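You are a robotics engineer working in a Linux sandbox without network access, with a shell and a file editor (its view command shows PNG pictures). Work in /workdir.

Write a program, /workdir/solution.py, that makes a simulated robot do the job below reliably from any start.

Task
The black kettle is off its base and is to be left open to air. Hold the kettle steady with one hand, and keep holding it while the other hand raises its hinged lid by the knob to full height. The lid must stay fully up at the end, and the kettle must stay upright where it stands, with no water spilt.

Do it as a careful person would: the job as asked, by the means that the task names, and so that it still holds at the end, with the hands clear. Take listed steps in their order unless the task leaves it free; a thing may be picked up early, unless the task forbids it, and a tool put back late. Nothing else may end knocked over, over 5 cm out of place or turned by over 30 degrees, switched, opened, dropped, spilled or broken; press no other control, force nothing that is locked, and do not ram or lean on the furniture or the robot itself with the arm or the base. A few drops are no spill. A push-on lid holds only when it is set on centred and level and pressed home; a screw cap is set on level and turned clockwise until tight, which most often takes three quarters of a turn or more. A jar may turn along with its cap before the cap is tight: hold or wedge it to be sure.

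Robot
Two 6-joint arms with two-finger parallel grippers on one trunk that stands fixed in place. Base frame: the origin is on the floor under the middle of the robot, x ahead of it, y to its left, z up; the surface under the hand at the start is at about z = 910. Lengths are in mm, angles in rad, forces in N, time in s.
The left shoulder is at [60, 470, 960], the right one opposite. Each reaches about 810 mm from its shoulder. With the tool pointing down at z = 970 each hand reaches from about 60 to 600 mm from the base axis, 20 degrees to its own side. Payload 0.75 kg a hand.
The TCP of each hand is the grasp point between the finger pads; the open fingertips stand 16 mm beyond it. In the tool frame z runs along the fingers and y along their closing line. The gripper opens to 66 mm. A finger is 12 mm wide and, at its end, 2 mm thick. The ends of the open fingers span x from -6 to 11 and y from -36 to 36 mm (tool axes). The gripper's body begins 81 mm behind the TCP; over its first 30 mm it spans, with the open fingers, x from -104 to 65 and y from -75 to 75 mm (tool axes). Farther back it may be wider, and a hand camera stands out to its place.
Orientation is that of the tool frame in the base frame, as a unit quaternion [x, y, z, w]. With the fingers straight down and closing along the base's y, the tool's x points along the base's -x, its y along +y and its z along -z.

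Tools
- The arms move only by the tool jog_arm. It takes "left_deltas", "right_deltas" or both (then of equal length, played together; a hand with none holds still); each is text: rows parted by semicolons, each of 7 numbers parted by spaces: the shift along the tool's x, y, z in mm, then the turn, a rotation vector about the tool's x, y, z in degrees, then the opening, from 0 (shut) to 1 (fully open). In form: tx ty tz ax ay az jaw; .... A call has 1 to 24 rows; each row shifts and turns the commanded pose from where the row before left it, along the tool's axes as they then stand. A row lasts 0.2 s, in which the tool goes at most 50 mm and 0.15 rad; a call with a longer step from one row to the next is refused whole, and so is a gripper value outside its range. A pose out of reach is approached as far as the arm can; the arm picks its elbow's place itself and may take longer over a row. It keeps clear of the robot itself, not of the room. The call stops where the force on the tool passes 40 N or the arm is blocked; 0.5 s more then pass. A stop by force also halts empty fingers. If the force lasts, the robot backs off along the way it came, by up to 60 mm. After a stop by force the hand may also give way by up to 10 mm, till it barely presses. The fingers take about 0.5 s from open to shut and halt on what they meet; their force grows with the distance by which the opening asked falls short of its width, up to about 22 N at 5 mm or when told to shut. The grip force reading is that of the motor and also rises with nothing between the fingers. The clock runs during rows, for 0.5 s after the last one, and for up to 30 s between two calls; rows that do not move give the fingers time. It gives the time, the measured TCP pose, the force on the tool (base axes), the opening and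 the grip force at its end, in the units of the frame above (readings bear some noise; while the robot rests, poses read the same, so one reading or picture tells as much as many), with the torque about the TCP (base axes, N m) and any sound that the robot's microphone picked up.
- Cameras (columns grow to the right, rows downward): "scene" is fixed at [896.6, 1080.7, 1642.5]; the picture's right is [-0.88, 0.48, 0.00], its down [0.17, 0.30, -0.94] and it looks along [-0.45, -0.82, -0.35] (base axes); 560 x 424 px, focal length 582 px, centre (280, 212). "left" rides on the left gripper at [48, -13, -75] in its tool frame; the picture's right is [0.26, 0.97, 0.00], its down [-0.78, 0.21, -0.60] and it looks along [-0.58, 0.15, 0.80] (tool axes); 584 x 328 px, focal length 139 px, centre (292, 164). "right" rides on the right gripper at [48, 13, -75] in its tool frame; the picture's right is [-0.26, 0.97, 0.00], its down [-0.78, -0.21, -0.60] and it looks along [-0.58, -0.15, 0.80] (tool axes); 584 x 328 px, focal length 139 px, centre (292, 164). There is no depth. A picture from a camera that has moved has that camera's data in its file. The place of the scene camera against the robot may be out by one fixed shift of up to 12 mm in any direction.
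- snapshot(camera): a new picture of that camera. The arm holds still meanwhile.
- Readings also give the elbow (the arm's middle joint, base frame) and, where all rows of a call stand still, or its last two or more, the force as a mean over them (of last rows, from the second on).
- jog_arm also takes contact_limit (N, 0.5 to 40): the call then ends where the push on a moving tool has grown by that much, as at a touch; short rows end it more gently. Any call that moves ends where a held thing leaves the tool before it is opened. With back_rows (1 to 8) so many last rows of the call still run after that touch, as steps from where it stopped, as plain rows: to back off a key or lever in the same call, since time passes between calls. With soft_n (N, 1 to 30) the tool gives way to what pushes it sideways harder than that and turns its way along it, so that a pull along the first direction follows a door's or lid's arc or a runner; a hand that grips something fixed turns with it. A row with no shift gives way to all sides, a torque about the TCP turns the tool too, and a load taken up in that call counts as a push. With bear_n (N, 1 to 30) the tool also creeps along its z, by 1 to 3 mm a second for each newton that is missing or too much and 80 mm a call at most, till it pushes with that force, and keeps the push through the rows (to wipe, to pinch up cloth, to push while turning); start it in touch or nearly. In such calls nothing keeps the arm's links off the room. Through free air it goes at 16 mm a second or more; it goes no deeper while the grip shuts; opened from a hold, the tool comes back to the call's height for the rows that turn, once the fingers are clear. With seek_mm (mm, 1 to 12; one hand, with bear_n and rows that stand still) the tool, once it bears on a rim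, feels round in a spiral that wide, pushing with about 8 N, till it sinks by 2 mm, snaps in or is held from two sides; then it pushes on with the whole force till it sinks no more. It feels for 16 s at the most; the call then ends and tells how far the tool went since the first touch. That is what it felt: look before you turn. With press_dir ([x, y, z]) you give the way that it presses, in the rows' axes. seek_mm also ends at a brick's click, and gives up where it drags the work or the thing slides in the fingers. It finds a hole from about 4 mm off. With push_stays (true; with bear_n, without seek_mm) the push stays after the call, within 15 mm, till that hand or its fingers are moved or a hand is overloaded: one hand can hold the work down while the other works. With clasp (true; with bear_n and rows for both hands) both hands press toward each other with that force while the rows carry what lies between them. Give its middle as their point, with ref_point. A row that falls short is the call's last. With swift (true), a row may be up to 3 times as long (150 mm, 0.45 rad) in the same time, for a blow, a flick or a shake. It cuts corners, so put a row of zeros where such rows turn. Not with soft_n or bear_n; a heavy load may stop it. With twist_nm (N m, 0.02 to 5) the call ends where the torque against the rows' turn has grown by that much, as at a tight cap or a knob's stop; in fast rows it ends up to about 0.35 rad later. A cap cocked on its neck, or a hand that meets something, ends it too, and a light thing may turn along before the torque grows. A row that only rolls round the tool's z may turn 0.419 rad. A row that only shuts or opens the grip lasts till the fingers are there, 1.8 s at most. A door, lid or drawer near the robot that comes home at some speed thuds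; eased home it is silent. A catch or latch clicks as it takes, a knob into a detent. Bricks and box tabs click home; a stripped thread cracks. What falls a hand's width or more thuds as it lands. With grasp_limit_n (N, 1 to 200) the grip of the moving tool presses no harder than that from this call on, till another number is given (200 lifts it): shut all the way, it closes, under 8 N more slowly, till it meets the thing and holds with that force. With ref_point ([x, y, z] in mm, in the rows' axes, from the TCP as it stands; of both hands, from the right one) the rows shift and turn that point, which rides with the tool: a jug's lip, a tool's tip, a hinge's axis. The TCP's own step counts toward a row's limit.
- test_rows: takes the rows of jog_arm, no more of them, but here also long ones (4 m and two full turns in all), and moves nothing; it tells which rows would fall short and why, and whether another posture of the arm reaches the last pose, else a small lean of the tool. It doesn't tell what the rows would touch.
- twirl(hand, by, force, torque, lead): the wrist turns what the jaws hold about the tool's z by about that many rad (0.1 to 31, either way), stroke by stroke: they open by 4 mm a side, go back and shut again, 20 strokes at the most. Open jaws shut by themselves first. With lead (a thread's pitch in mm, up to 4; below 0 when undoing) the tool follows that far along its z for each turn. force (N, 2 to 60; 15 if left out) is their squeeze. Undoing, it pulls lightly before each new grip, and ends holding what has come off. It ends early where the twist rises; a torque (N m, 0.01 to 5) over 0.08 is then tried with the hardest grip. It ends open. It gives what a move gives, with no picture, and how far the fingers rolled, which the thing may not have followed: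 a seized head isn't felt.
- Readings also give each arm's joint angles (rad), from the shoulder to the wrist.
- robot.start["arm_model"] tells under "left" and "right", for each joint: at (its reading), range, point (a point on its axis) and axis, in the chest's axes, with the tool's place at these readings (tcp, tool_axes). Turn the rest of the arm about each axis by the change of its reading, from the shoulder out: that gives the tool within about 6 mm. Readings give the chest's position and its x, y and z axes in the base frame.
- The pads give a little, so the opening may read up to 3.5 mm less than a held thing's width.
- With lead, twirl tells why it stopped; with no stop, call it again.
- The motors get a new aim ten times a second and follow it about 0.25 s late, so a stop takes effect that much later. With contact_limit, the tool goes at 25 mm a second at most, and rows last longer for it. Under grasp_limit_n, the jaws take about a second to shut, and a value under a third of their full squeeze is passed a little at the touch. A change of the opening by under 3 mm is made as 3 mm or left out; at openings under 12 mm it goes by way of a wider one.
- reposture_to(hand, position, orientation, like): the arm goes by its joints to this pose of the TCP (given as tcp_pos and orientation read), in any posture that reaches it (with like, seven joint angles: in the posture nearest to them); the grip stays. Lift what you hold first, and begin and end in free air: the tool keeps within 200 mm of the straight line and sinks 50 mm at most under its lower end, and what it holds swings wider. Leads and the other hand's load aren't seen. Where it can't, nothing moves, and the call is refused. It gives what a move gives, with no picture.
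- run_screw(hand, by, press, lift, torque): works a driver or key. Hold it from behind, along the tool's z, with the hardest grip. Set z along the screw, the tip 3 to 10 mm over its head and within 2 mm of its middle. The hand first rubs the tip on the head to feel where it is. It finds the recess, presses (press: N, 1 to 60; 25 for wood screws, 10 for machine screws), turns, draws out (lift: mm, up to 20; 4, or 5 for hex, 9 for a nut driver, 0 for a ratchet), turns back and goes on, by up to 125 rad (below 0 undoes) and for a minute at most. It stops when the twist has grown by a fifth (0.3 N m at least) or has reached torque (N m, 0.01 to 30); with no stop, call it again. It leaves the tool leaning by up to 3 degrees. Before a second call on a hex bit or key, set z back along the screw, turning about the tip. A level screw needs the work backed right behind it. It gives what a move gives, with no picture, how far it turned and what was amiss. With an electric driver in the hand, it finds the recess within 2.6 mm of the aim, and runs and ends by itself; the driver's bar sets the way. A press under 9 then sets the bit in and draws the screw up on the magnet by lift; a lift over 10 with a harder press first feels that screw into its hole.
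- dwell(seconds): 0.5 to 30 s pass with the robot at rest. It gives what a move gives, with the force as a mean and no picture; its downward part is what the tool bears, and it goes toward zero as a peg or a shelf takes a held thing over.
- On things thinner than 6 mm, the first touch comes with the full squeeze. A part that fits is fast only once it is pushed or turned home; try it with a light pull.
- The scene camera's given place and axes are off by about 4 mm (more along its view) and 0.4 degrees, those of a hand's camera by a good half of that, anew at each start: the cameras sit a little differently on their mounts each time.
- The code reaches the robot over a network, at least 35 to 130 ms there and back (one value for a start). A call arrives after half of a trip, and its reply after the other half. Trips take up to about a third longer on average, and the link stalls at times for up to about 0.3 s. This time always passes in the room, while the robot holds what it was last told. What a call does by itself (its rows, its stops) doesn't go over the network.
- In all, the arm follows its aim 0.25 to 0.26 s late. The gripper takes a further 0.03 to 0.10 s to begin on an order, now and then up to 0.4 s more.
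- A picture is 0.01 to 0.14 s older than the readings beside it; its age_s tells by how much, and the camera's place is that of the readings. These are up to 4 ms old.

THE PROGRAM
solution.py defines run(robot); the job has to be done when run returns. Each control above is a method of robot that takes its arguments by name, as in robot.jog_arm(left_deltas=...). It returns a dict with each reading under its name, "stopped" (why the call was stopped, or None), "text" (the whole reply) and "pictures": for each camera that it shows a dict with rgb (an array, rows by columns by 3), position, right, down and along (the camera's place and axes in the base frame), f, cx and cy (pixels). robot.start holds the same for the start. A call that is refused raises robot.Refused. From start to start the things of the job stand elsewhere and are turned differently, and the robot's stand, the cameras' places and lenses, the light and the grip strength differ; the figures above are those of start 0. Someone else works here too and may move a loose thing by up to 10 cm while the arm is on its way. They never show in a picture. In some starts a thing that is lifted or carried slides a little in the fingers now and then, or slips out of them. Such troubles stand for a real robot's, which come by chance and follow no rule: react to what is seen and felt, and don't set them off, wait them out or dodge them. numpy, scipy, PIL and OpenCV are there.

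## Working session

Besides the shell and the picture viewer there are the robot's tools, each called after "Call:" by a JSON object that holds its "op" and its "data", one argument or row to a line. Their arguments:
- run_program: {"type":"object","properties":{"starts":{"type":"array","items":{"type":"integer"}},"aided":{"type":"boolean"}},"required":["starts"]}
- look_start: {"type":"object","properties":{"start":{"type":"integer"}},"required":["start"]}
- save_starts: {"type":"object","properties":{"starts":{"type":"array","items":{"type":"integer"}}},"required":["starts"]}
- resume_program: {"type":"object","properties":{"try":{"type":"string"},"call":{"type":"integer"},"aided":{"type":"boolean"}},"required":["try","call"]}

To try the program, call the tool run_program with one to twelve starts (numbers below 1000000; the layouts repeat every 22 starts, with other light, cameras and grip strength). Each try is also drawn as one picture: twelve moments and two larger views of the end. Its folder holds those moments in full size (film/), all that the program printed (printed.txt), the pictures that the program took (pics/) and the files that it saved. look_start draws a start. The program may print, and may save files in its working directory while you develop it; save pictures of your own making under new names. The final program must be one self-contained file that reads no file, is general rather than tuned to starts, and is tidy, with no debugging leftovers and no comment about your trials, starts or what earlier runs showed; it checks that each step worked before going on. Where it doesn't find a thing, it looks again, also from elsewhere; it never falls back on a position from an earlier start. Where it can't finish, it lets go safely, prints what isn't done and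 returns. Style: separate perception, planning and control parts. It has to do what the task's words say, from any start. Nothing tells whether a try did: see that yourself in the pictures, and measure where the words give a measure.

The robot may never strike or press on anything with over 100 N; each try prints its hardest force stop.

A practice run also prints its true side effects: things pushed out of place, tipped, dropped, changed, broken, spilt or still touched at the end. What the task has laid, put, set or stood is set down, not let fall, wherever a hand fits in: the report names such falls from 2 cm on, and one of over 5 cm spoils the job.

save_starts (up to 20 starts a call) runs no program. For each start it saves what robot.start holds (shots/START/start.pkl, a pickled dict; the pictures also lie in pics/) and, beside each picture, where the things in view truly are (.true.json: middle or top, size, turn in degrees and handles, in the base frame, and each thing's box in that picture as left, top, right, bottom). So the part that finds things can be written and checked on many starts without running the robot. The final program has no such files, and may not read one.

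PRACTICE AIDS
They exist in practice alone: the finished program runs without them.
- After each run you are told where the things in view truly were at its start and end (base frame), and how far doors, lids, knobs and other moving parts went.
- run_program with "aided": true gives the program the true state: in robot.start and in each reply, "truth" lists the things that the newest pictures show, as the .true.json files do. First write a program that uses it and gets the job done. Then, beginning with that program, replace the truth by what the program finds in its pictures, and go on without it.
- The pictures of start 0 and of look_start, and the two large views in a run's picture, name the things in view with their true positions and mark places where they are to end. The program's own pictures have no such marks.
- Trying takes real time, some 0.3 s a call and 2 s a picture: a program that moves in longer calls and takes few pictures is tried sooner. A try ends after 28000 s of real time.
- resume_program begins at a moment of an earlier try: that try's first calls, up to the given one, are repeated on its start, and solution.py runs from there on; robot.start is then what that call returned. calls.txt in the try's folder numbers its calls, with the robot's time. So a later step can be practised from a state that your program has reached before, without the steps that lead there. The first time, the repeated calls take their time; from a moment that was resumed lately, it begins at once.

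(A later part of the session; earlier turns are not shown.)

Call:
{"op": "run_program", "data": {
  "starts": [77,78,79,80,81,82,83,84,85,86,87]
}}

```text
start 77: the program ran to its end; ended at 113 s after 61 calls; force stops 0; side effects: none; picture: runs/031_start77/film.png
truly, at the start (base frame, mm): kettle middle [438.0, -17.0, 1008.0], turned 23.0 degrees; kettle lid middle [412.0, -27.0, 1109.0], turned to -0.0 degrees (shut 0.0, open 82.0); sugar canister lid middle [550.0, -510.0, 1065.0], turned -90.0 degrees; sugar canister middle [550.0, -510.0, 990.0], turned -90.0 degrees; green dish middle [503.0, -250.0, 933.0], turned -90.0 degrees; plastic packer middle [610.0, -650.0, 912.0], turned -80.0 degrees
truly, at the end (base frame, mm): kettle middle [442.0, -26.0, 1008.0], turned 15.0 degrees; kettle lid middle [463.0, -20.0, 1166.0], turned to 81.9 degrees (shut 0.0, open 82.0); green dish middle [503.0, -250.0, 933.0], turned -90.0 degrees; kettle switch middle [491.0, -113.0, 932.0], turned to 0.0 degrees (shut 0.0, open 14.0); sugar canister lid middle [550.0, -510.0, 1065.0], turned -90.0 degrees
truly, parts that move: kettle lid turns from 0 (shut) to 82 (open) degrees: -0 at the start, -0 to 82 on the way, 81.9 at the end; kettle switch turns from 0 (shut) to 14 (open) degrees: -0 at the start, -0 to -0 on the way, 0 at the end
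Done: the kettle stands upright with its lid fully up, and the hands are clear.

start 78: the program ran to its end; ended at 116 s after 62 calls; force stops 0; side effects: none; picture: runs/031_start78/film.png
truly, at the start (base frame, mm): kettle middle [503.0, 17.0, 1008.0], turned 122.0 degrees; kettle lid middle [518.0, -7.0, 1109.0], turned to -0.0 degrees (shut 0.0, open 82.0); sugar canister lid middle [550.0, -510.0, 1065.0], turned -90.0 degrees; green dish middle [450.0, -327.0, 933.0], turned -90.0 degrees; sugar canister middle [550.0, -510.0, 990.0], turned -90.0 degrees; plastic packer middle [610.0, -650.0, 912.0], turned -80.0 degrees
truly, at the end (base frame, mm): kettle middle [504.0, 18.0, 1008.0], turned 122.0 degrees; kettle lid middle [492.0, 36.0, 1166.0], turned to 81.9 degrees (shut 0.0, open 82.0); green dish middle [450.0, -327.0, 933.0], turned -90.0 degrees; kettle switch middle [573.0, 90.0, 932.0], turned to 0.0 degrees (shut 0.0, open 14.0); sugar canister lid middle [550.0, -510.0, 1065.0], turned -90.0 degrees; sugar canister middle [550.0, -510.0, 990.0], turned -90.0 degrees
truly, parts that move: kettle lid turns from 0 (shut) to 82 (open) degrees: -0 at the start, -0 to 82 on the way, 81.9 at the end; kettle switch turns from 0 (shut) to 14 (open) degrees: -0 at the start, -0 to -0 on the way, 0 at the end
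Done: the kettle stands upright with its lid fully up, and the hands are clear.

start 79: the program ran to its end; ended at 120 s after 66 calls; force stops 0; side effects: none; picture: runs/031_start79/film.png
truly, at the start (base frame, mm): kettle middle [400.0, -61.0, 1008.0], turned 113.0 degrees; kettle lid middle [410.0, -87.0, 1109.0], turned to -0.0 degrees (shut 0.0, open 82.0); sugar canister lid middle [550.0, -510.0, 1065.0], turned -90.0 degrees; green dish middle [450.0, -347.0, 933.0], turned -90.0 degrees; sugar canister middle [550.0, -510.0, 990.0], turned -90.0 degrees; plastic packer middle [610.0, -650.0, 912.0], turned -80.0 degrees
truly, at the end (base frame, mm): kettle middle [398.0, -60.0, 1008.0], turned 115.0 degrees; kettle lid middle [388.0, -41.0, 1166.0], turned to 81.9 degrees (shut 0.0, open 82.0); green dish middle [450.0, -347.0, 933.0], turned -90.0 degrees; kettle switch middle [476.0, 2.0, 932.0], turned to 0.0 degrees (shut 0.0, open 14.0); sugar canister lid middle [550.0, -510.0, 1065.0], turned -90.0 degrees
truly, parts that move: kettle lid turns from 0 (shut) to 82 (open) degrees: -0 at the start, -0 to 82 on the way, 81.9 at the end; kettle switch turns from 0 (shut) to 14 (open) degrees: -0 at the start, -0 to -0 on the way, 0 at the end
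Done: the kettle stands upright with its lid fully up, and the hands are clear.

start 80: the program ran to its end; ended at 109 s after 59 calls; force stops 0; side effects: none; picture: runs/031_start80/film.png
truly, at the start (base frame, mm): kettle middle [496.0, 13.0, 1008.0], turned 160.0 degrees; kettle lid middle [523.0, 3.0, 1109.0], turned to -0.0 degrees (shut 0.0, open 82.0); sugar canister lid middle [600.0, -510.0, 1065.0], turned -90.0 degrees; sugar canister middle [600.0, -510.0, 990.0], turned -90.0 degrees; green dish middle [550.0, -250.0, 933.0], turned -90.0 degrees
truly, at the end (base frame, mm): kettle middle [495.0, 6.0, 1008.0], turned 156.0 degrees; kettle lid middle [475.0, 15.0, 1166.0], turned to 81.9 degrees (shut 0.0, open 82.0); kettle switch middle [512.0, 104.0, 932.0], turned to 0.0 degrees (shut 0.0, open 14.0); green dish middle [550.0, -250.0, 933.0], turned -90.0 degrees; sugar canister lid middle [600.0, -510.0, 1065.0], turned -90.0 degrees
truly, parts that move: kettle lid turns from 0 (shut) to 82 (open) degrees: -0 at the start, -0 to 82 on the way, 81.9 at the end; kettle switch turns from 0 (shut) to 14 (open) degrees: -0 at the start, -0 to -0 on the way, 0 at the end
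Done: the kettle stands upright with its lid fully up, and the hands are clear.

start 81: the program ran to its end; ended at 113 s after 62 calls; force stops 0; side effects: none; picture: runs/031_start81/film.png
truly, at the start (base frame, mm): kettle middle [466.0, 22.0, 1008.0], turned 26.0 degrees; kettle lid middle [441.0, 10.0, 1109.0], turned to -0.0 degrees (shut 0.0, open 82.0); sugar canister lid middle [550.0, -510.0, 1065.0], turned -90.0 degrees; sugar canister middle [550.0, -510.0, 990.0], turned -90.0 degrees; green dish middle [507.0, -250.0, 933.0], turned -90.0 degrees; plastic packer middle [610.0, -650.0, 912.0], turned -80.0 degrees
truly, at the end (base frame, mm): kettle middle [464.0, 20.0, 1008.0], turned 27.0 degrees; kettle lid middle [483.0, 30.0, 1166.0], turned to 81.9 degrees (shut 0.0, open 82.0); green dish middle [507.0, -250.0, 933.0], turned -90.0 degrees; kettle switch middle [529.0, -55.0, 932.0], turned to 0.0 degrees (shut 0.0, open 14.0); sugar canister lid middle [550.0, -510.0, 1065.0], turned -90.0 degrees
truly, parts that move: kettle lid turns from 0 (shut) to 82 (open) degrees: -0 at the start, -0 to 82 on the way, 81.9 at the end; kettle switch turns from 0 (shut) to 14 (open) degrees: -0 at the start, -0 to -0 on the way, 0 at the end
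Done: the kettle stands upright with its lid fully up, and the hands are clear.

start 82: the program ran to its end; ended at 117 s after 62 calls; force stops 0; side effects: none; picture: runs/031_start82/film.png
truly, at the start (base frame, mm): kettle middle [439.0, 41.0, 1008.0], turned 45.0 degrees; kettle lid middle [419.0, 22.0, 1109.0], turned to -0.0 degrees (shut 0.0, open 82.0); sugar canister lid middle [550.0, -510.0, 1065.0], turned -90.0 degrees; sugar canister middle [550.0, -510.0, 990.0], turned -90.0 degrees; green dish middle [450.0, -283.0, 933.0], turned -90.0 degrees; plastic packer middle [610.0, -650.0, 912.0], turned -80.0 degrees
truly, at the end (base frame, mm): kettle middle [439.0, 39.0, 1008.0], turned 47.0 degrees; kettle lid middle [453.0, 56.0, 1166.0], turned to 81.9 degrees (shut 0.0, open 82.0); green dish middle [450.0, -283.0, 933.0], turned -90.0 degrees; sugar canister lid middle [550.0, -510.0, 1065.0], turned -90.0 degrees; kettle switch middle [526.0, -9.0, 932.0], turned to 0.0 degrees (shut 0.0, open 14.0)
truly, parts that move: kettle lid turns from 0 (shut) to 82 (open) degrees: -0 at the start, -0 to 82 on the way, 81.9 at the end; kettle switch turns from 0 (shut) to 14 (open) degrees: -0 at the start, -0 to -0 on the way, 0 at the end
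Done: the kettle stands upright with its lid fully up, and the hands are clear.

start 83: the program ran to its end; ended at 115 s after 61 calls; force stops 0; side effects: none; picture: runs/031_start83/film.png
truly, at the start (base frame, mm): kettle middle [459.0, -29.0, 1008.0], turned -117.0 degrees; kettle lid middle [472.0, -4.0, 1109.0], turned to -0.0 degrees (shut 0.0, open 82.0); sugar canister lid middle [550.0, -510.0, 1065.0], turned -90.0 degrees; sugar canister middle [550.0, -510.0, 990.0], turned -90.0 degrees; green dish middle [350.0, -250.0, 933.0], turned -90.0 degrees; plastic packer middle [610.0, -650.0, 912.0], turned -80.0 degrees
truly, at the end (base frame, mm): kettle middle [459.0, -29.0, 1008.0], turned -117.0 degrees; kettle lid middle [450.0, -49.0, 1166.0], turned to 81.9 degrees (shut 0.0, open 82.0); green dish middle [350.0, -250.0, 933.0], turned -90.0 degrees; kettle switch middle [362.0, -7.0, 932.0], turned to 0.0 degrees (shut 0.0, open 14.0); sugar canister lid middle [550.0, -510.0, 1065.0], turned -90.0 degrees; sugar canister middle [550.0, -510.0, 990.0], turned -90.0 degrees
truly, parts that move: kettle lid turns from 0 (shut) to 82 (open) degrees: -0 at the start, -0 to 82 on the way, 81.9 at the end; kettle switch turns from 0 (shut) to 14 (open) degrees: -0 at the start, -0 to -0 on the way, 0 at the end
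Done: the kettle stands upright with its lid fully up, and the hands are clear.

start 84: the program ran to its end; ended at 119 s after 65 calls; force stops 0; side effects: none; picture: runs/031_start84/film.png
truly, at the start (base frame, mm): kettle middle [376.0, -85.0, 1008.0], turned 106.0 degrees; kettle lid middle [383.0, -112.0, 1109.0], turned to -0.0 degrees (shut 0.0, open 82.0); sugar canister lid middle [550.0, -510.0, 1065.0], turned -90.0 degrees; green dish middle [450.0, -362.0, 933.0], turned -90.0 degrees; sugar canister middle [550.0, -510.0, 990.0], turned -90.0 degrees; plastic packer middle [610.0, -650.0, 912.0], turned -80.0 degrees
truly, at the end (base frame, mm): kettle middle [374.0, -84.0, 1008.0], turned 107.0 degrees; kettle lid middle [367.0, -63.0, 1166.0], turned to 81.8 degrees (shut 0.0, open 82.0); green dish middle [450.0, -362.0, 933.0], turned -90.0 degrees; kettle switch middle [460.0, -33.0, 932.0], turned to 0.0 degrees (shut 0.0, open 14.0); sugar canister lid middle [550.0, -510.0, 1065.0], turned -90.0 degrees
truly, parts that move: kettle lid turns from 0 (shut) to 82 (open) degrees: -0 at the start, -0 to 82 on the way, 81.8 at the end; kettle switch turns from 0 (shut) to 14 (open) degrees: -0 at the start, -0 to -0 on the way, 0 at the end
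Done: the kettle stands upright with its lid fully up, and the hands are clear.

start 85: the program ran to its end; ended at 115 s after 63 calls; force stops 0; side effects: none; picture: runs/031_start85/film.png
truly, at the start (base frame, mm): kettle middle [458.0, -13.0, 1008.0], turned 30.0 degrees; kettle lid middle [434.0, -27.0, 1109.0], turned to -0.0 degrees (shut 0.0, open 82.0); sugar canister lid middle [550.0, -510.0, 1065.0], turned -90.0 degrees; sugar canister middle [550.0, -510.0, 990.0], turned -90.0 degrees; green dish middle [450.0, -294.0, 933.0], turned -90.0 degrees; plastic packer middle [610.0, -650.0, 912.0], turned -80.0 degrees
truly, at the end (base frame, mm): kettle middle [462.0, -23.0, 1008.0], turned 24.0 degrees; kettle lid middle [482.0, -13.0, 1166.0], turned to 81.8 degrees (shut 0.0, open 82.0); green dish middle [450.0, -294.0, 933.0], turned -90.0 degrees; sugar canister lid middle [550.0, -510.0, 1065.0], turned -90.0 degrees; kettle switch middle [524.0, -101.0, 932.0], turned to 0.0 degrees (shut 0.0, open 14.0)
truly, parts that move: kettle lid turns from 0 (shut) to 82 (open) degrees: -0 at the start, -0 to 82 on the way, 81.8 at the end; kettle switch turns from 0 (shut) to 14 (open) degrees: -0 at the start, -0 to -0 on the way, 0 at the end
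Done: the kettle stands upright with its lid fully up, and the hands are clear.

start 86: the program ran to its end; ended at 115 s after 59 calls; force stops 0; side effects: none; picture: runs/031_start86/film.png
truly, at the start (base frame, mm): kettle middle [519.0, -96.0, 1008.0], turned -56.0 degrees; kettle lid middle [504.0, -73.0, 1109.0], turned to -0.0 degrees (shut 0.0, open 82.0); sugar canister lid middle [550.0, -510.0, 1065.0], turned -90.0 degrees; sugar canister middle [550.0, -510.0, 990.0], turned -90.0 degrees; green dish middle [450.0, -313.0, 933.0], turned -90.0 degrees; kettle switch middle [453.0, -170.0, 932.0], turned to -0.0 degrees (shut 0.0, open 14.0); plastic packer middle [610.0, -650.0, 912.0], turned -80.0 degrees
truly, at the end (base frame, mm): kettle middle [517.0, -96.0, 1008.0], turned -59.0 degrees; kettle lid middle [528.0, -114.0, 1166.0], turned to 81.9 degrees (shut 0.0, open 82.0); green dish middle [450.0, -313.0, 933.0], turned -90.0 degrees; kettle switch middle [446.0, -166.0, 932.0], turned to 0.0 degrees (shut 0.0, open 14.0); sugar canister lid middle [550.0, -510.0, 1065.0], turned -90.0 degrees; sugar canister middle [550.0, -510.0, 990.0], turned -90.0 degrees
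truly, parts that move: kettle lid turns from 0 (shut) to 82 (open) degrees: -0 at the start, -0 to 82 on the way, 81.9 at the end; kettle switch turns from 0 (shut) to 14 (open) degrees: -0 at the start, -0 to -0 on the way, 0 at the end
Done: the kettle stands upright with its lid fully up, and the hands are clear.

start 87: the program ran to its end; ended at 114 s after 60 calls; force stops 0; side effects: none; picture: runs/031_start87/film.png
truly, at the start (base frame, mm): kettle middle [471.0, 79.0, 1008.0], turned 54.0 degrees; kettle lid middle [455.0, 57.0, 1109.0], turned to -0.0 degrees (shut 0.0, open 82.0); sugar canister lid middle [600.0, -460.0, 1065.0], turned -90.0 degrees; sugar canister middle [600.0, -460.0, 990.0], turned -90.0 degrees; green dish middle [416.0, -200.0, 933.0], turned -90.0 degrees
truly, at the end (base frame, mm): kettle middle [467.0, 82.0, 1008.0], turned 59.0 degrees; kettle lid middle [477.0, 101.0, 1166.0], turned to 81.8 degrees (shut 0.0, open 82.0); green dish middle [416.0, -200.0, 933.0], turned -90.0 degrees; sugar canister lid middle [600.0, -460.0, 1065.0], turned -90.0 degrees
truly, parts that move: kettle lid turns from 0 (shut) to 82 (open) degrees: -0 at the start, -0 to 82 on the way, 81.8 at the end; kettle switch turns from 0 (shut) to 14 (open) degrees: -0 at the start, -0 to -0 on the way, 0 at the end
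Done: the kettle stands upright with its lid fully up, and the hands are clear.
```

View /workdir/runs/031_start77/film.png

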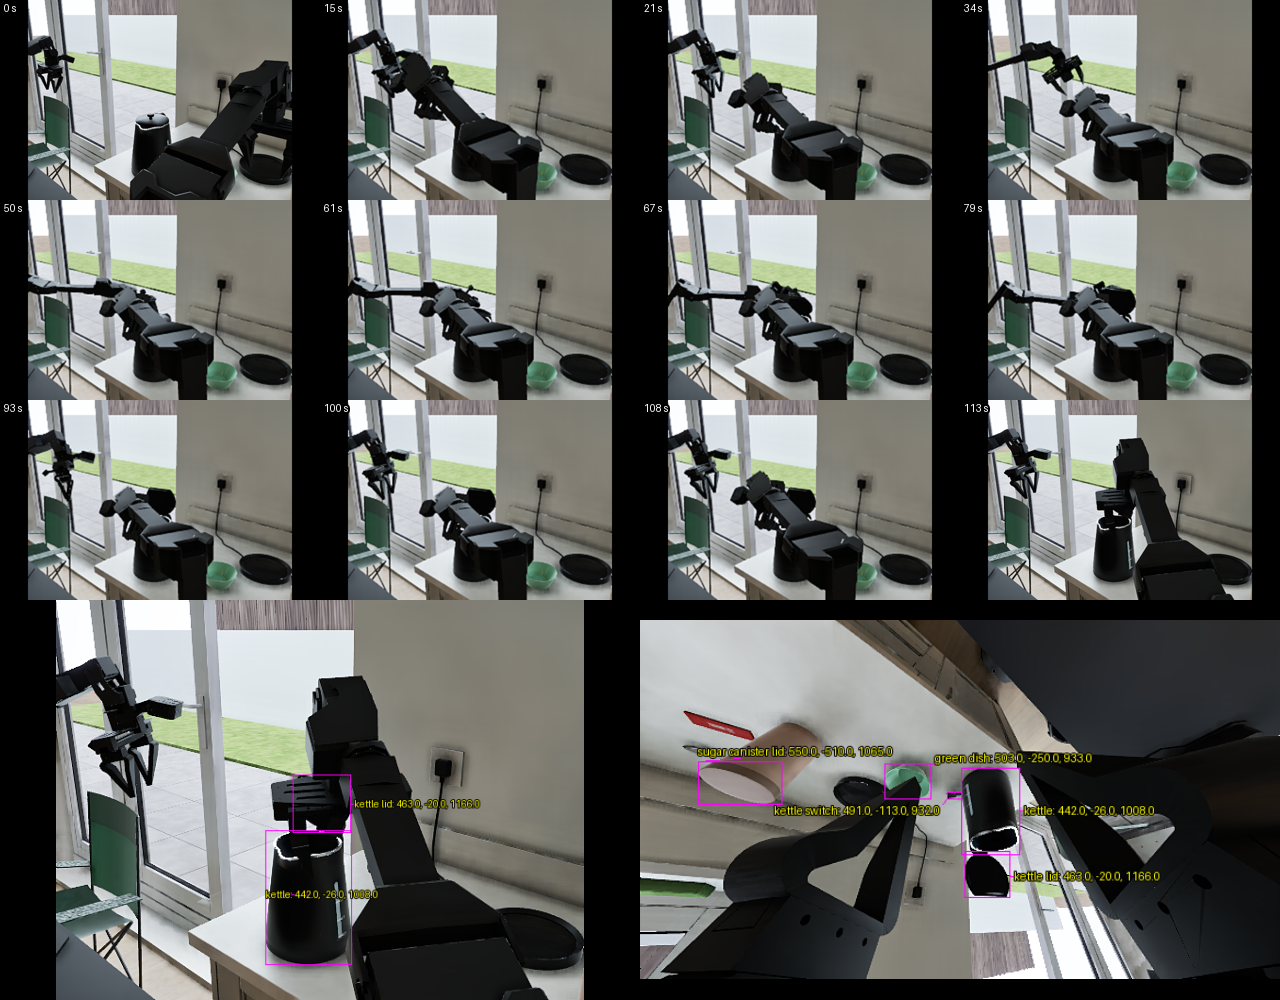

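Call:
{"op": "run_program", "data": {
  "starts": [88,89,90,91,92,93,94,95,96,97,98]
}}

```text
start 88: the program ran to its end; ended at 118 s after 64 calls; force stops 0; side effects: none; picture: runs/032_start88/film.png
truly, at the start (base frame, mm): kettle middle [466.0, -6.0, 1008.0], turned -58.0 degrees; kettle lid middle [452.0, 18.0, 1109.0], turned to -0.0 degrees (shut 0.0, open 82.0); sugar canister lid middle [550.0, -510.0, 1065.0], turned -90.0 degrees; sugar canister middle [550.0, -510.0, 990.0], turned -90.0 degrees; green dish middle [374.0, -250.0, 933.0], turned -90.0 degrees; plastic packer middle [610.0, -650.0, 912.0], turned -80.0 degrees
truly, at the end (base frame, mm): kettle middle [457.0, -9.0, 1008.0], turned -65.0 degrees; kettle lid middle [466.0, -29.0, 1166.0], turned to 81.8 degrees (shut 0.0, open 82.0); green dish middle [374.0, -250.0, 933.0], turned -90.0 degrees; kettle switch middle [379.0, -71.0, 932.0], turned to 0.0 degrees (shut 0.0, open 14.0); sugar canister lid middle [550.0, -510.0, 1065.0], turned -90.0 degrees
truly, parts that move: kettle lid turns from 0 (shut) to 82 (open) degrees: -0 at the start, -0 to 82 on the way, 81.8 at the end; kettle switch turns from 0 (shut) to 14 (open) degrees: -0 at the start, -0 to -0 on the way, 0 at the end
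Done: the kettle stands upright with its lid fully up, and the hands are clear.

start 89: the program ran to its end; ended at 116 s after 62 calls; force stops 0; side effects: none; picture: runs/032_start89/film.png
truly, at the start (base frame, mm): kettle middle [497.0, -35.0, 1008.0], turned 84.0 degrees; kettle lid middle [494.0, -63.0, 1109.0], turned to -0.0 degrees (shut 0.0, open 82.0); sugar canister lid middle [550.0, -510.0, 1065.0], turned -90.0 degrees; sugar canister middle [550.0, -510.0, 990.0], turned -90.0 degrees; green dish middle [366.0, -250.0, 933.0], turned -90.0 degrees; plastic packer middle [610.0, -650.0, 912.0], turned -80.0 degrees
truly, at the end (base frame, mm): kettle middle [496.0, -36.0, 1008.0], turned 85.0 degrees; kettle lid middle [498.0, -14.0, 1166.0], turned to 81.9 degrees (shut 0.0, open 82.0); green dish middle [366.0, -250.0, 933.0], turned -90.0 degrees; sugar canister lid middle [550.0, -510.0, 1065.0], turned -90.0 degrees; kettle switch middle [595.0, -20.0, 932.0], turned to 0.0 degrees (shut 0.0, open 14.0); sugar canister middle [550.0, -510.0, 990.0], turned -90.0 degrees
truly, parts that move: kettle lid turns from 0 (shut) to 82 (open) degrees: -0 at the start, -0 to 82 on the way, 81.9 at the end; kettle switch turns from 0 (shut) to 14 (open) degrees: -0 at the start, -0 to -0 on the way, 0 at the end
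Done: the kettle stands upright with its lid fully up, and the hands are clear.

start 90: the program ran to its end; ended at 111 s after 62 calls; force stops 0; side effects: none; picture: runs/032_start90/film.png
truly, at the start (base frame, mm): kettle middle [504.0, -75.0, 1008.0], turned -87.0 degrees; kettle lid middle [504.0, -47.0, 1109.0], turned to -0.0 degrees (shut 0.0, open 82.0); sugar canister lid middle [550.0, -510.0, 1065.0], turned -90.0 degrees; green dish middle [450.0, -332.0, 933.0], turned -90.0 degrees; sugar canister middle [550.0, -510.0, 990.0], turned -90.0 degrees; plastic packer middle [610.0, -650.0, 912.0], turned -80.0 degrees; kettle switch middle [409.0, -104.0, 932.0], turned to -0.0 degrees (shut 0.0, open 14.0)
truly, at the end (base frame, mm): kettle middle [503.0, -74.0, 1008.0], turned -88.0 degrees; kettle lid middle [504.0, -96.0, 1166.0], turned to 82.0 degrees (shut 0.0, open 82.0); green dish middle [450.0, -332.0, 933.0], turned -90.0 degrees; kettle switch middle [407.0, -101.0, 932.0], turned to 0.0 degrees (shut 0.0, open 14.0); sugar canister lid middle [550.0, -510.0, 1065.0], turned -90.0 degrees; sugar canister middle [550.0, -510.0, 990.0], turned -90.0 degrees
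truly, parts that move: kettle lid turns from 0 (shut) to 82 (open) degrees: -0 at the start, -0 to 82 on the way, 82 at the end; kettle switch turns from 0 (shut) to 14 (open) degrees: -0 at the start, -0 to -0 on the way, 0 at the end
Done: the kettle stands upright with its lid fully up, and the hands are clear.

start 91: the program ran to its end; ended at 113 s after 63 calls; force stops 0; side effects: none; picture: runs/032_start91/film.png
truly, at the start (base frame, mm): kettle middle [375.0, -49.0, 1008.0], turned -155.0 degrees; kettle lid middle [400.0, -38.0, 1109.0], turned to -0.0 degrees (shut 0.0, open 82.0); sugar canister lid middle [550.0, -510.0, 1065.0], turned -90.0 degrees; sugar canister middle [550.0, -510.0, 990.0], turned -90.0 degrees; green dish middle [413.0, -250.0, 933.0], turned -90.0 degrees; plastic packer middle [610.0, -650.0, 912.0], turned -80.0 degrees
truly, at the end (base frame, mm): kettle middle [377.0, -48.0, 1008.0], turned -154.0 degrees; kettle lid middle [358.0, -58.0, 1166.0], turned to 81.8 degrees (shut 0.0, open 82.0); green dish middle [413.0, -250.0, 933.0], turned -90.0 degrees; kettle switch middle [312.0, 28.0, 932.0], turned to 0.0 degrees (shut 0.0, open 14.0); sugar canister lid middle [550.0, -510.0, 1065.0], turned -90.0 degrees
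truly, parts that move: kettle lid turns from 0 (shut) to 82 (open) degrees: -0 at the start, -0 to 82 on the way, 81.8 at the end; kettle switch turns from 0 (shut) to 14 (open) degrees: -0 at the start, -0 to -0 on the way, 0 at the end
Done: the kettle stands upright with its lid fully up, and the hands are clear.

start 92: the program ran to its end; ended at 109 s after 64 calls; force stops 0; side effects: none; picture: runs/032_start92/film.png
truly, at the start (base frame, mm): kettle middle [452.0, 74.0, 1008.0], turned 147.0 degrees; kettle lid middle [475.0, 58.0, 1109.0], turned to -0.0 degrees (shut 0.0, open 82.0); sugar canister lid middle [600.0, -460.0, 1065.0], turned -90.0 degrees; sugar canister middle [600.0, -460.0, 990.0], turned -90.0 degrees; green dish middle [500.0, -154.0, 933.0], turned -90.0 degrees
truly, at the end (base frame, mm): kettle middle [451.0, 76.0, 1008.0], turned 148.0 degrees; kettle lid middle [432.0, 87.0, 1166.0], turned to 81.9 degrees (shut 0.0, open 82.0); green dish middle [500.0, -154.0, 933.0], turned -90.0 degrees; kettle switch middle [482.0, 170.0, 932.0], turned to 0.0 degrees (shut 0.0, open 14.0); sugar canister lid middle [600.0, -460.0, 1065.0], turned -90.0 degrees
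truly, parts that move: kettle lid turns from 0 (shut) to 82 (open) degrees: -0 at the start, -0 to 82 on the way, 81.9 at the end; kettle switch turns from 0 (shut) to 14 (open) degrees: -0 at the start, -0 to -0 on the way, 0 at the end
Done: the kettle stands upright with its lid fully up, and the hands are clear.

start 93: the program ran to its end; ended at 123 s after 65 calls; force stops 0; side effects: none; picture: runs/032_start93/film.png
truly, at the start (base frame, mm): kettle middle [428.0, 48.0, 1008.0], turned 1.0 degrees; kettle lid middle [400.0, 48.0, 1109.0], turned to -0.0 degrees (shut 0.0, open 82.0); sugar canister lid middle [600.0, -510.0, 1065.0], turned -90.0 degrees; sugar canister middle [600.0, -510.0, 990.0], turned -90.0 degrees; green dish middle [500.0, -213.0, 933.0], turned -90.0 degrees
truly, at the end (base frame, mm): kettle middle [430.0, 48.0, 1008.0], turned 1.0 degrees; kettle lid middle [451.0, 49.0, 1166.0], turned to 81.8 degrees (shut 0.0, open 82.0); green dish middle [500.0, -213.0, 933.0], turned -90.0 degrees; kettle switch middle [455.0, -48.0, 932.0], turned to 0.0 degrees (shut 0.0, open 14.0)
truly, parts that move: kettle lid turns from 0 (shut) to 82 (open) degrees: -0 at the start, -0 to 82 on the way, 81.8 at the end; kettle switch turns from 0 (shut) to 14 (open) degrees: -0 at the start, -0 to -0 on the way, 0 at the end
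Done: the kettle stands upright with its lid fully up, and the hands are clear.

start 94: the program ran to its end; ended at 113 s after 65 calls; force stops 0; side effects: none; picture: runs/032_start94/film.png
truly, at the start (base frame, mm): kettle middle [374.0, -111.0, 1008.0], turned -157.0 degrees; kettle lid middle [400.0, -101.0, 1109.0], turned to -0.0 degrees (shut 0.0, open 82.0); sugar canister lid middle [550.0, -510.0, 1065.0], turned -90.0 degrees; green dish middle [450.0, -393.0, 933.0], turned -90.0 degrees; sugar canister middle [550.0, -510.0, 990.0], turned -90.0 degrees; plastic packer middle [610.0, -650.0, 912.0], turned -80.0 degrees
truly, at the end (base frame, mm): kettle middle [373.0, -110.0, 1008.0], turned -156.0 degrees; kettle lid middle [354.0, -119.0, 1166.0], turned to 81.9 degrees (shut 0.0, open 82.0); kettle switch middle [313.0, -31.0, 932.0], turned to 0.0 degrees (shut 0.0, open 14.0); green dish middle [450.0, -393.0, 933.0], turned -90.0 degrees; sugar canister lid middle [550.0, -510.0, 1065.0], turned -90.0 degrees
truly, parts that move: kettle lid turns from 0 (shut) to 82 (open) degrees: -0 at the start, -0 to 82 on the way, 81.9 at the end; kettle switch turns from 0 (shut) to 14 (open) degrees: -0 at the start, -0 to -0 on the way, 0 at the end
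Done: the kettle stands upright with its lid fully up, and the hands are clear.

start 95: the program ran to its end; ended at 112 s after 64 calls; force stops 0; side effects: none; picture: runs/032_start95/film.png
truly, at the start (base frame, mm): kettle middle [483.0, -140.0, 1008.0], turned 34.0 degrees; kettle lid middle [460.0, -155.0, 1109.0], turned to -0.0 degrees (shut 0.0, open 82.0); sugar canister lid middle [600.0, -510.0, 1065.0], turned -90.0 degrees; green dish middle [500.0, -363.0, 933.0], turned -90.0 degrees; sugar canister middle [600.0, -510.0, 990.0], turned -90.0 degrees; kettle switch middle [557.0, -207.0, 932.0], turned to -0.0 degrees (shut 0.0, open 14.0)
truly, at the end (base frame, mm): kettle middle [479.0, -133.0, 1008.0], turned 38.0 degrees; kettle lid middle [496.0, -120.0, 1166.0], turned to 81.9 degrees (shut 0.0, open 82.0); green dish middle [500.0, -363.0, 933.0], turned -90.0 degrees; sugar canister lid middle [600.0, -510.0, 1065.0], turned -90.0 degrees; kettle switch middle [558.0, -194.0, 932.0], turned to 0.0 degrees (shut 0.0, open 14.0)
truly, parts that move: kettle lid turns from 0 (shut) to 82 (open) degrees: -0 at the start, -0 to 82 on the way, 81.9 at the end; kettle switch turns from 0 (shut) to 14 (open) degrees: -0 at the start, -0 to -0 on the way, 0 at the end
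Done: the kettle stands upright with its lid fully up, and the hands are clear.

start 96: the program ran to its end; ended at 217 s after 120 calls; force stops 0; side effects: none; picture: runs/032_start96/film.png
truly, at the start (base frame, mm): kettle middle [455.0, 42.0, 1008.0], turned 153.0 degrees; kettle lid middle [480.0, 29.0, 1109.0], turned to -0.0 degrees (shut 0.0, open 82.0); sugar canister lid middle [550.0, -510.0, 1065.0], turned -90.0 degrees; sugar canister middle [550.0, -510.0, 990.0], turned -90.0 degrees; green dish middle [450.0, -200.0, 933.0], turned -90.0 degrees; kettle switch middle [478.0, 139.0, 932.0], turned to -0.0 degrees (shut 0.0, open 14.0); plastic packer middle [610.0, -650.0, 912.0], turned -80.0 degrees
truly, at the end (base frame, mm): kettle middle [458.0, 48.0, 1008.0], turned 156.0 degrees; kettle lid middle [438.0, 56.0, 1166.0], turned to 81.9 degrees (shut 0.0, open 82.0); green dish middle [450.0, -200.0, 933.0], turned -90.0 degrees; kettle switch middle [476.0, 146.0, 932.0], turned to 0.0 degrees (shut 0.0, open 14.0); sugar canister lid middle [550.0, -510.0, 1065.0], turned -90.0 degrees
truly, parts that move: kettle lid turns from 0 (shut) to 82 (open) degrees: -0 at the start, -0 to 82 on the way, 81.9 at the end; kettle switch turns from 0 (shut) to 14 (open) degrees: -0 at the start, -0 to -0 on the way, 0 at the end
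Done: the kettle stands upright with its lid fully up, and the hands are clear.

start 97: the program ran to its end; ended at 112 s after 63 calls; force stops 0; side effects: none; picture: runs/032_start97/film.png
truly, at the start (base frame, mm): kettle middle [535.0, 99.0, 1008.0], turned 30.0 degrees; kettle lid middle [511.0, 85.0, 1109.0], turned to -0.0 degrees (shut 0.0, open 82.0); sugar canister lid middle [600.0, -460.0, 1065.0], turned -90.0 degrees; sugar canister middle [600.0, -460.0, 990.0], turned -90.0 degrees; green dish middle [500.0, -265.0, 933.0], turned -90.0 degrees
truly, at the end (base frame, mm): kettle middle [535.0, 98.0, 1008.0], turned 29.0 degrees; kettle lid middle [554.0, 109.0, 1166.0], turned to 81.9 degrees (shut 0.0, open 82.0); green dish middle [500.0, -265.0, 933.0], turned -90.0 degrees; kettle switch middle [602.0, 25.0, 932.0], turned to 0.0 degrees (shut 0.0, open 14.0); sugar canister lid middle [600.0, -460.0, 1065.0], turned -90.0 degrees
truly, parts that move: kettle lid turns from 0 (shut) to 82 (open) degrees: -0 at the start, -0 to 82 on the way, 81.9 at the end; kettle switch turns from 0 (shut) to 14 (open) degrees: -0 at the start, -0 to -0 on the way, 0 at the end
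Done: the kettle stands upright with its lid fully up, and the hands are clear.

start 98: the program ran to its end; ended at 113 s after 64 calls; force stops 0; side effects: none; picture: runs/032_start98/film.png
truly, at the start (base frame, mm): kettle middle [516.0, -11.0, 1008.0], turned 37.0 degrees; kettle lid middle [493.0, -28.0, 1109.0], turned to -0.0 degrees (shut 0.0, open 82.0); sugar canister lid middle [550.0, -510.0, 1065.0], turned -90.0 degrees; sugar canister middle [550.0, -510.0, 990.0], turned -90.0 degrees; green dish middle [332.0, -250.0, 933.0], turned -90.0 degrees; plastic packer middle [610.0, -650.0, 912.0], turned -80.0 degrees
truly, at the end (base frame, mm): kettle middle [521.0, -23.0, 1008.0], turned 28.0 degrees; kettle lid middle [540.0, -12.0, 1166.0], turned to 82.0 degrees (shut 0.0, open 82.0); green dish middle [332.0, -250.0, 933.0], turned -90.0 degrees; sugar canister lid middle [550.0, -510.0, 1065.0], turned -90.0 degrees; kettle switch middle [588.0, -97.0, 932.0], turned to 0.0 degrees (shut 0.0, open 14.0); sugar canister middle [550.0, -510.0, 990.0], turned -90.0 degrees
truly, parts that move: kettle lid turns from 0 (shut) to 82 (open) degrees: -0 at the start, -0 to 82 on the way, 82 at the end; kettle switch turns from 0 (shut) to 14 (open) degrees: -0 at the start, -0 to -0 on the way, 0 at the end
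Done: the kettle stands upright with its lid fully up, and the hands are clear.
```

```bash
cd /workdir && md5sum solution.py dev/final_v2.py && ls runs/032_start96 runs/032_start96/film runs/032_start96/pics | head -120 && cat runs/032_start96/printed.txt && cut -c1-220 runs/032_start96/calls.txt
```

```text
191d6ece9b523c1e79c9d0969db0d3d2  solution.py
191d6ece9b523c1e79c9d0969db0d3d2  dev/final_v2.py
runs/032_start96:
calls.txt
film
film.png
pics
printed.txt
solution.py

runs/032_start96/film:
00_0s.png
01_22s.png
02_36s.png
03_55s.png
04_74s.png
05_95s.png
06_101s.png
07_126s.png
08_150s.png
09_180s.png
10_199s.png
11_217s.png

runs/032_start96/pics:
000_left.json
000_left.png
000_right.json
000_right.png
000_scene.json
000_scene.png
003_left.json
003_left.png
004_right.json
004_right.png
005_scene.json
005_scene.png
008_left.json
008_left.png
012_left.json
012_left.png
015_left.json
015_left.png
019_left.json
019_left.png
026_right.json
026_right.png
030_right.json
030_right.png
033_right.json
033_right.png
036_right.json
036_right.png
072_right.json
072_right.png
073_scene.json
073_scene.png
077_right.json
077_right.png
080_right.json
080_right.png
083_right.json
083_right.png
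085_right.json
085_right.png
103_right.json
103_right.png
104_scene.json
104_scene.png
108_right.json
108_right.png
111_right.json
111_right.png
114_right.json
114_right.png
117_right.json
117_right.png
132_right.json
132_right.png
133_scene.json
133_scene.png
142_left.json
142_left.png
143_right.json
143_right.png
144_scene.json
144_scene.png
Done: the kettle stands upright with its lid fully up, and the hands are clear.
1 2.4 s jog_arm
2 4.7 s jog_arm
3 4.8 s snapshot
4 4.8 s snapshot
5 4.9 s snapshot
6 15.8 s jog_arm
7 15.8 s snapshot
8 21.9 s jog_arm
9 22.6 s jog_arm
10 22.7 s snapshot
11 23.7 s jog_arm
12 25.0 s jog_arm
13 25.1 s snapshot
14 26.6 s jog_arm
15 27.4 s jog_arm
16 27.4 s snapshot
17 28.2 s jog_arm
18 29.2 s jog_arm
19 29.9 s jog_arm
20 35.5 s jog_arm
21 37.9 s jog_arm
22 37.9 s snapshot
23 44.6 s jog_arm
24 45.5 s jog_arm
25 45.6 s snapshot
26 46.5 s jog_arm
27 48.1 s jog_arm
28 48.1 s snapshot
29 49.7 s jog_arm
30 49.8 s snapshot
31 50.6 s jog_arm
32 51.5 s jog_arm
33 52.3 s jog_arm
34 54.0 s jog_arm
35 55.2 s jog_arm
36 57.0 s jog_arm
37 58.4 s jog_arm
38 60.1 s jog_arm
39 61.7 s jog_arm
40 63.4 s jog_arm
41 65.4 s jog_arm
42 68.1 s jog_arm
43 71.1 s jog_arm
44 73.9 s jog_arm
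45 76.4 s jog_arm
46 78.8 s jog_arm
47 80.3 s jog_arm
48 81.7 s jog_arm
49 82.5 s jog_arm
50 83.9 s jog_arm
51 85.0 s jog_arm
52 86.5 s jog_arm
53 88.0 s jog_arm
54 89.0 s jog_arm
55 94.5 s jog_arm
56 99.9 s jog_arm
57 100.6 s jog_arm
58 100.7 s snapshot
59 100.7 s snapshot
60 108.8 s jog_arm
61 112.4 s jog_arm
62 112.4 s snapshot
63 119.3 s jog_arm
64 119.4 s snapshot
65 120.4 s jog_arm
66 121.9 s jog_arm
67 122.0 s snapshot
68 123.6 s jog_arm
69 123.6 s snapshot
70 124.4 s jog_arm
71 125.8 s jog_arm
72 126.6 s jog_arm
73 127.3 s jog_arm
74 129.1 s jog_arm
75 131.4 s jog_arm
76 132.2 s jog_arm
77 133.6 s jog_arm
78 134.7 s jog_arm
79 136.1 s jog_arm
80 137.8 s jog_arm
81 138.8 s jog_arm
82 144.4 s jog_arm
83 149.5 s jog_arm
84 149.6 s snapshot
85 149.6 s snapshot
86 158.0 s jog_arm
87 161.6 s jog_arm
88 161.6 s snapshot
89 168.7 s jog_arm
90 168.7 s snapshot
91 169.7 s jog_arm
92 171.2 s jog_arm
93 171.3 s snapshot
94 172.9 s jog_arm
95 173.6 s jog_arm
96 173.7 s snapshot
97 174.7 s jog_arm
98 175.4 s jog_arm
99 177.2 s jog_arm
100 180.3 s jog_arm
101 181.1 s jog_arm
102 182.4 s jog_arm
103 183.6 s jog_arm
104 184.9 s jog_arm
105 186.7 s jog_arm
106 187.6 s jog_arm
107 193.2 s jog_arm
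108 198.6 s jog_arm
109 198.6 s snapshot
110 198.7 s snapshot
111 202.0 s jog_arm
112 203.0 s jog_arm
113 205.3 s jog_arm
114 206.3 s jog_arm
115 212.0 s jog_arm
116 212.7 s jog_arm
117 216.9 s jog_arm
118 217.0 s snapshot
119 217.0 s snapshot
120 217.1 s snapshot
```

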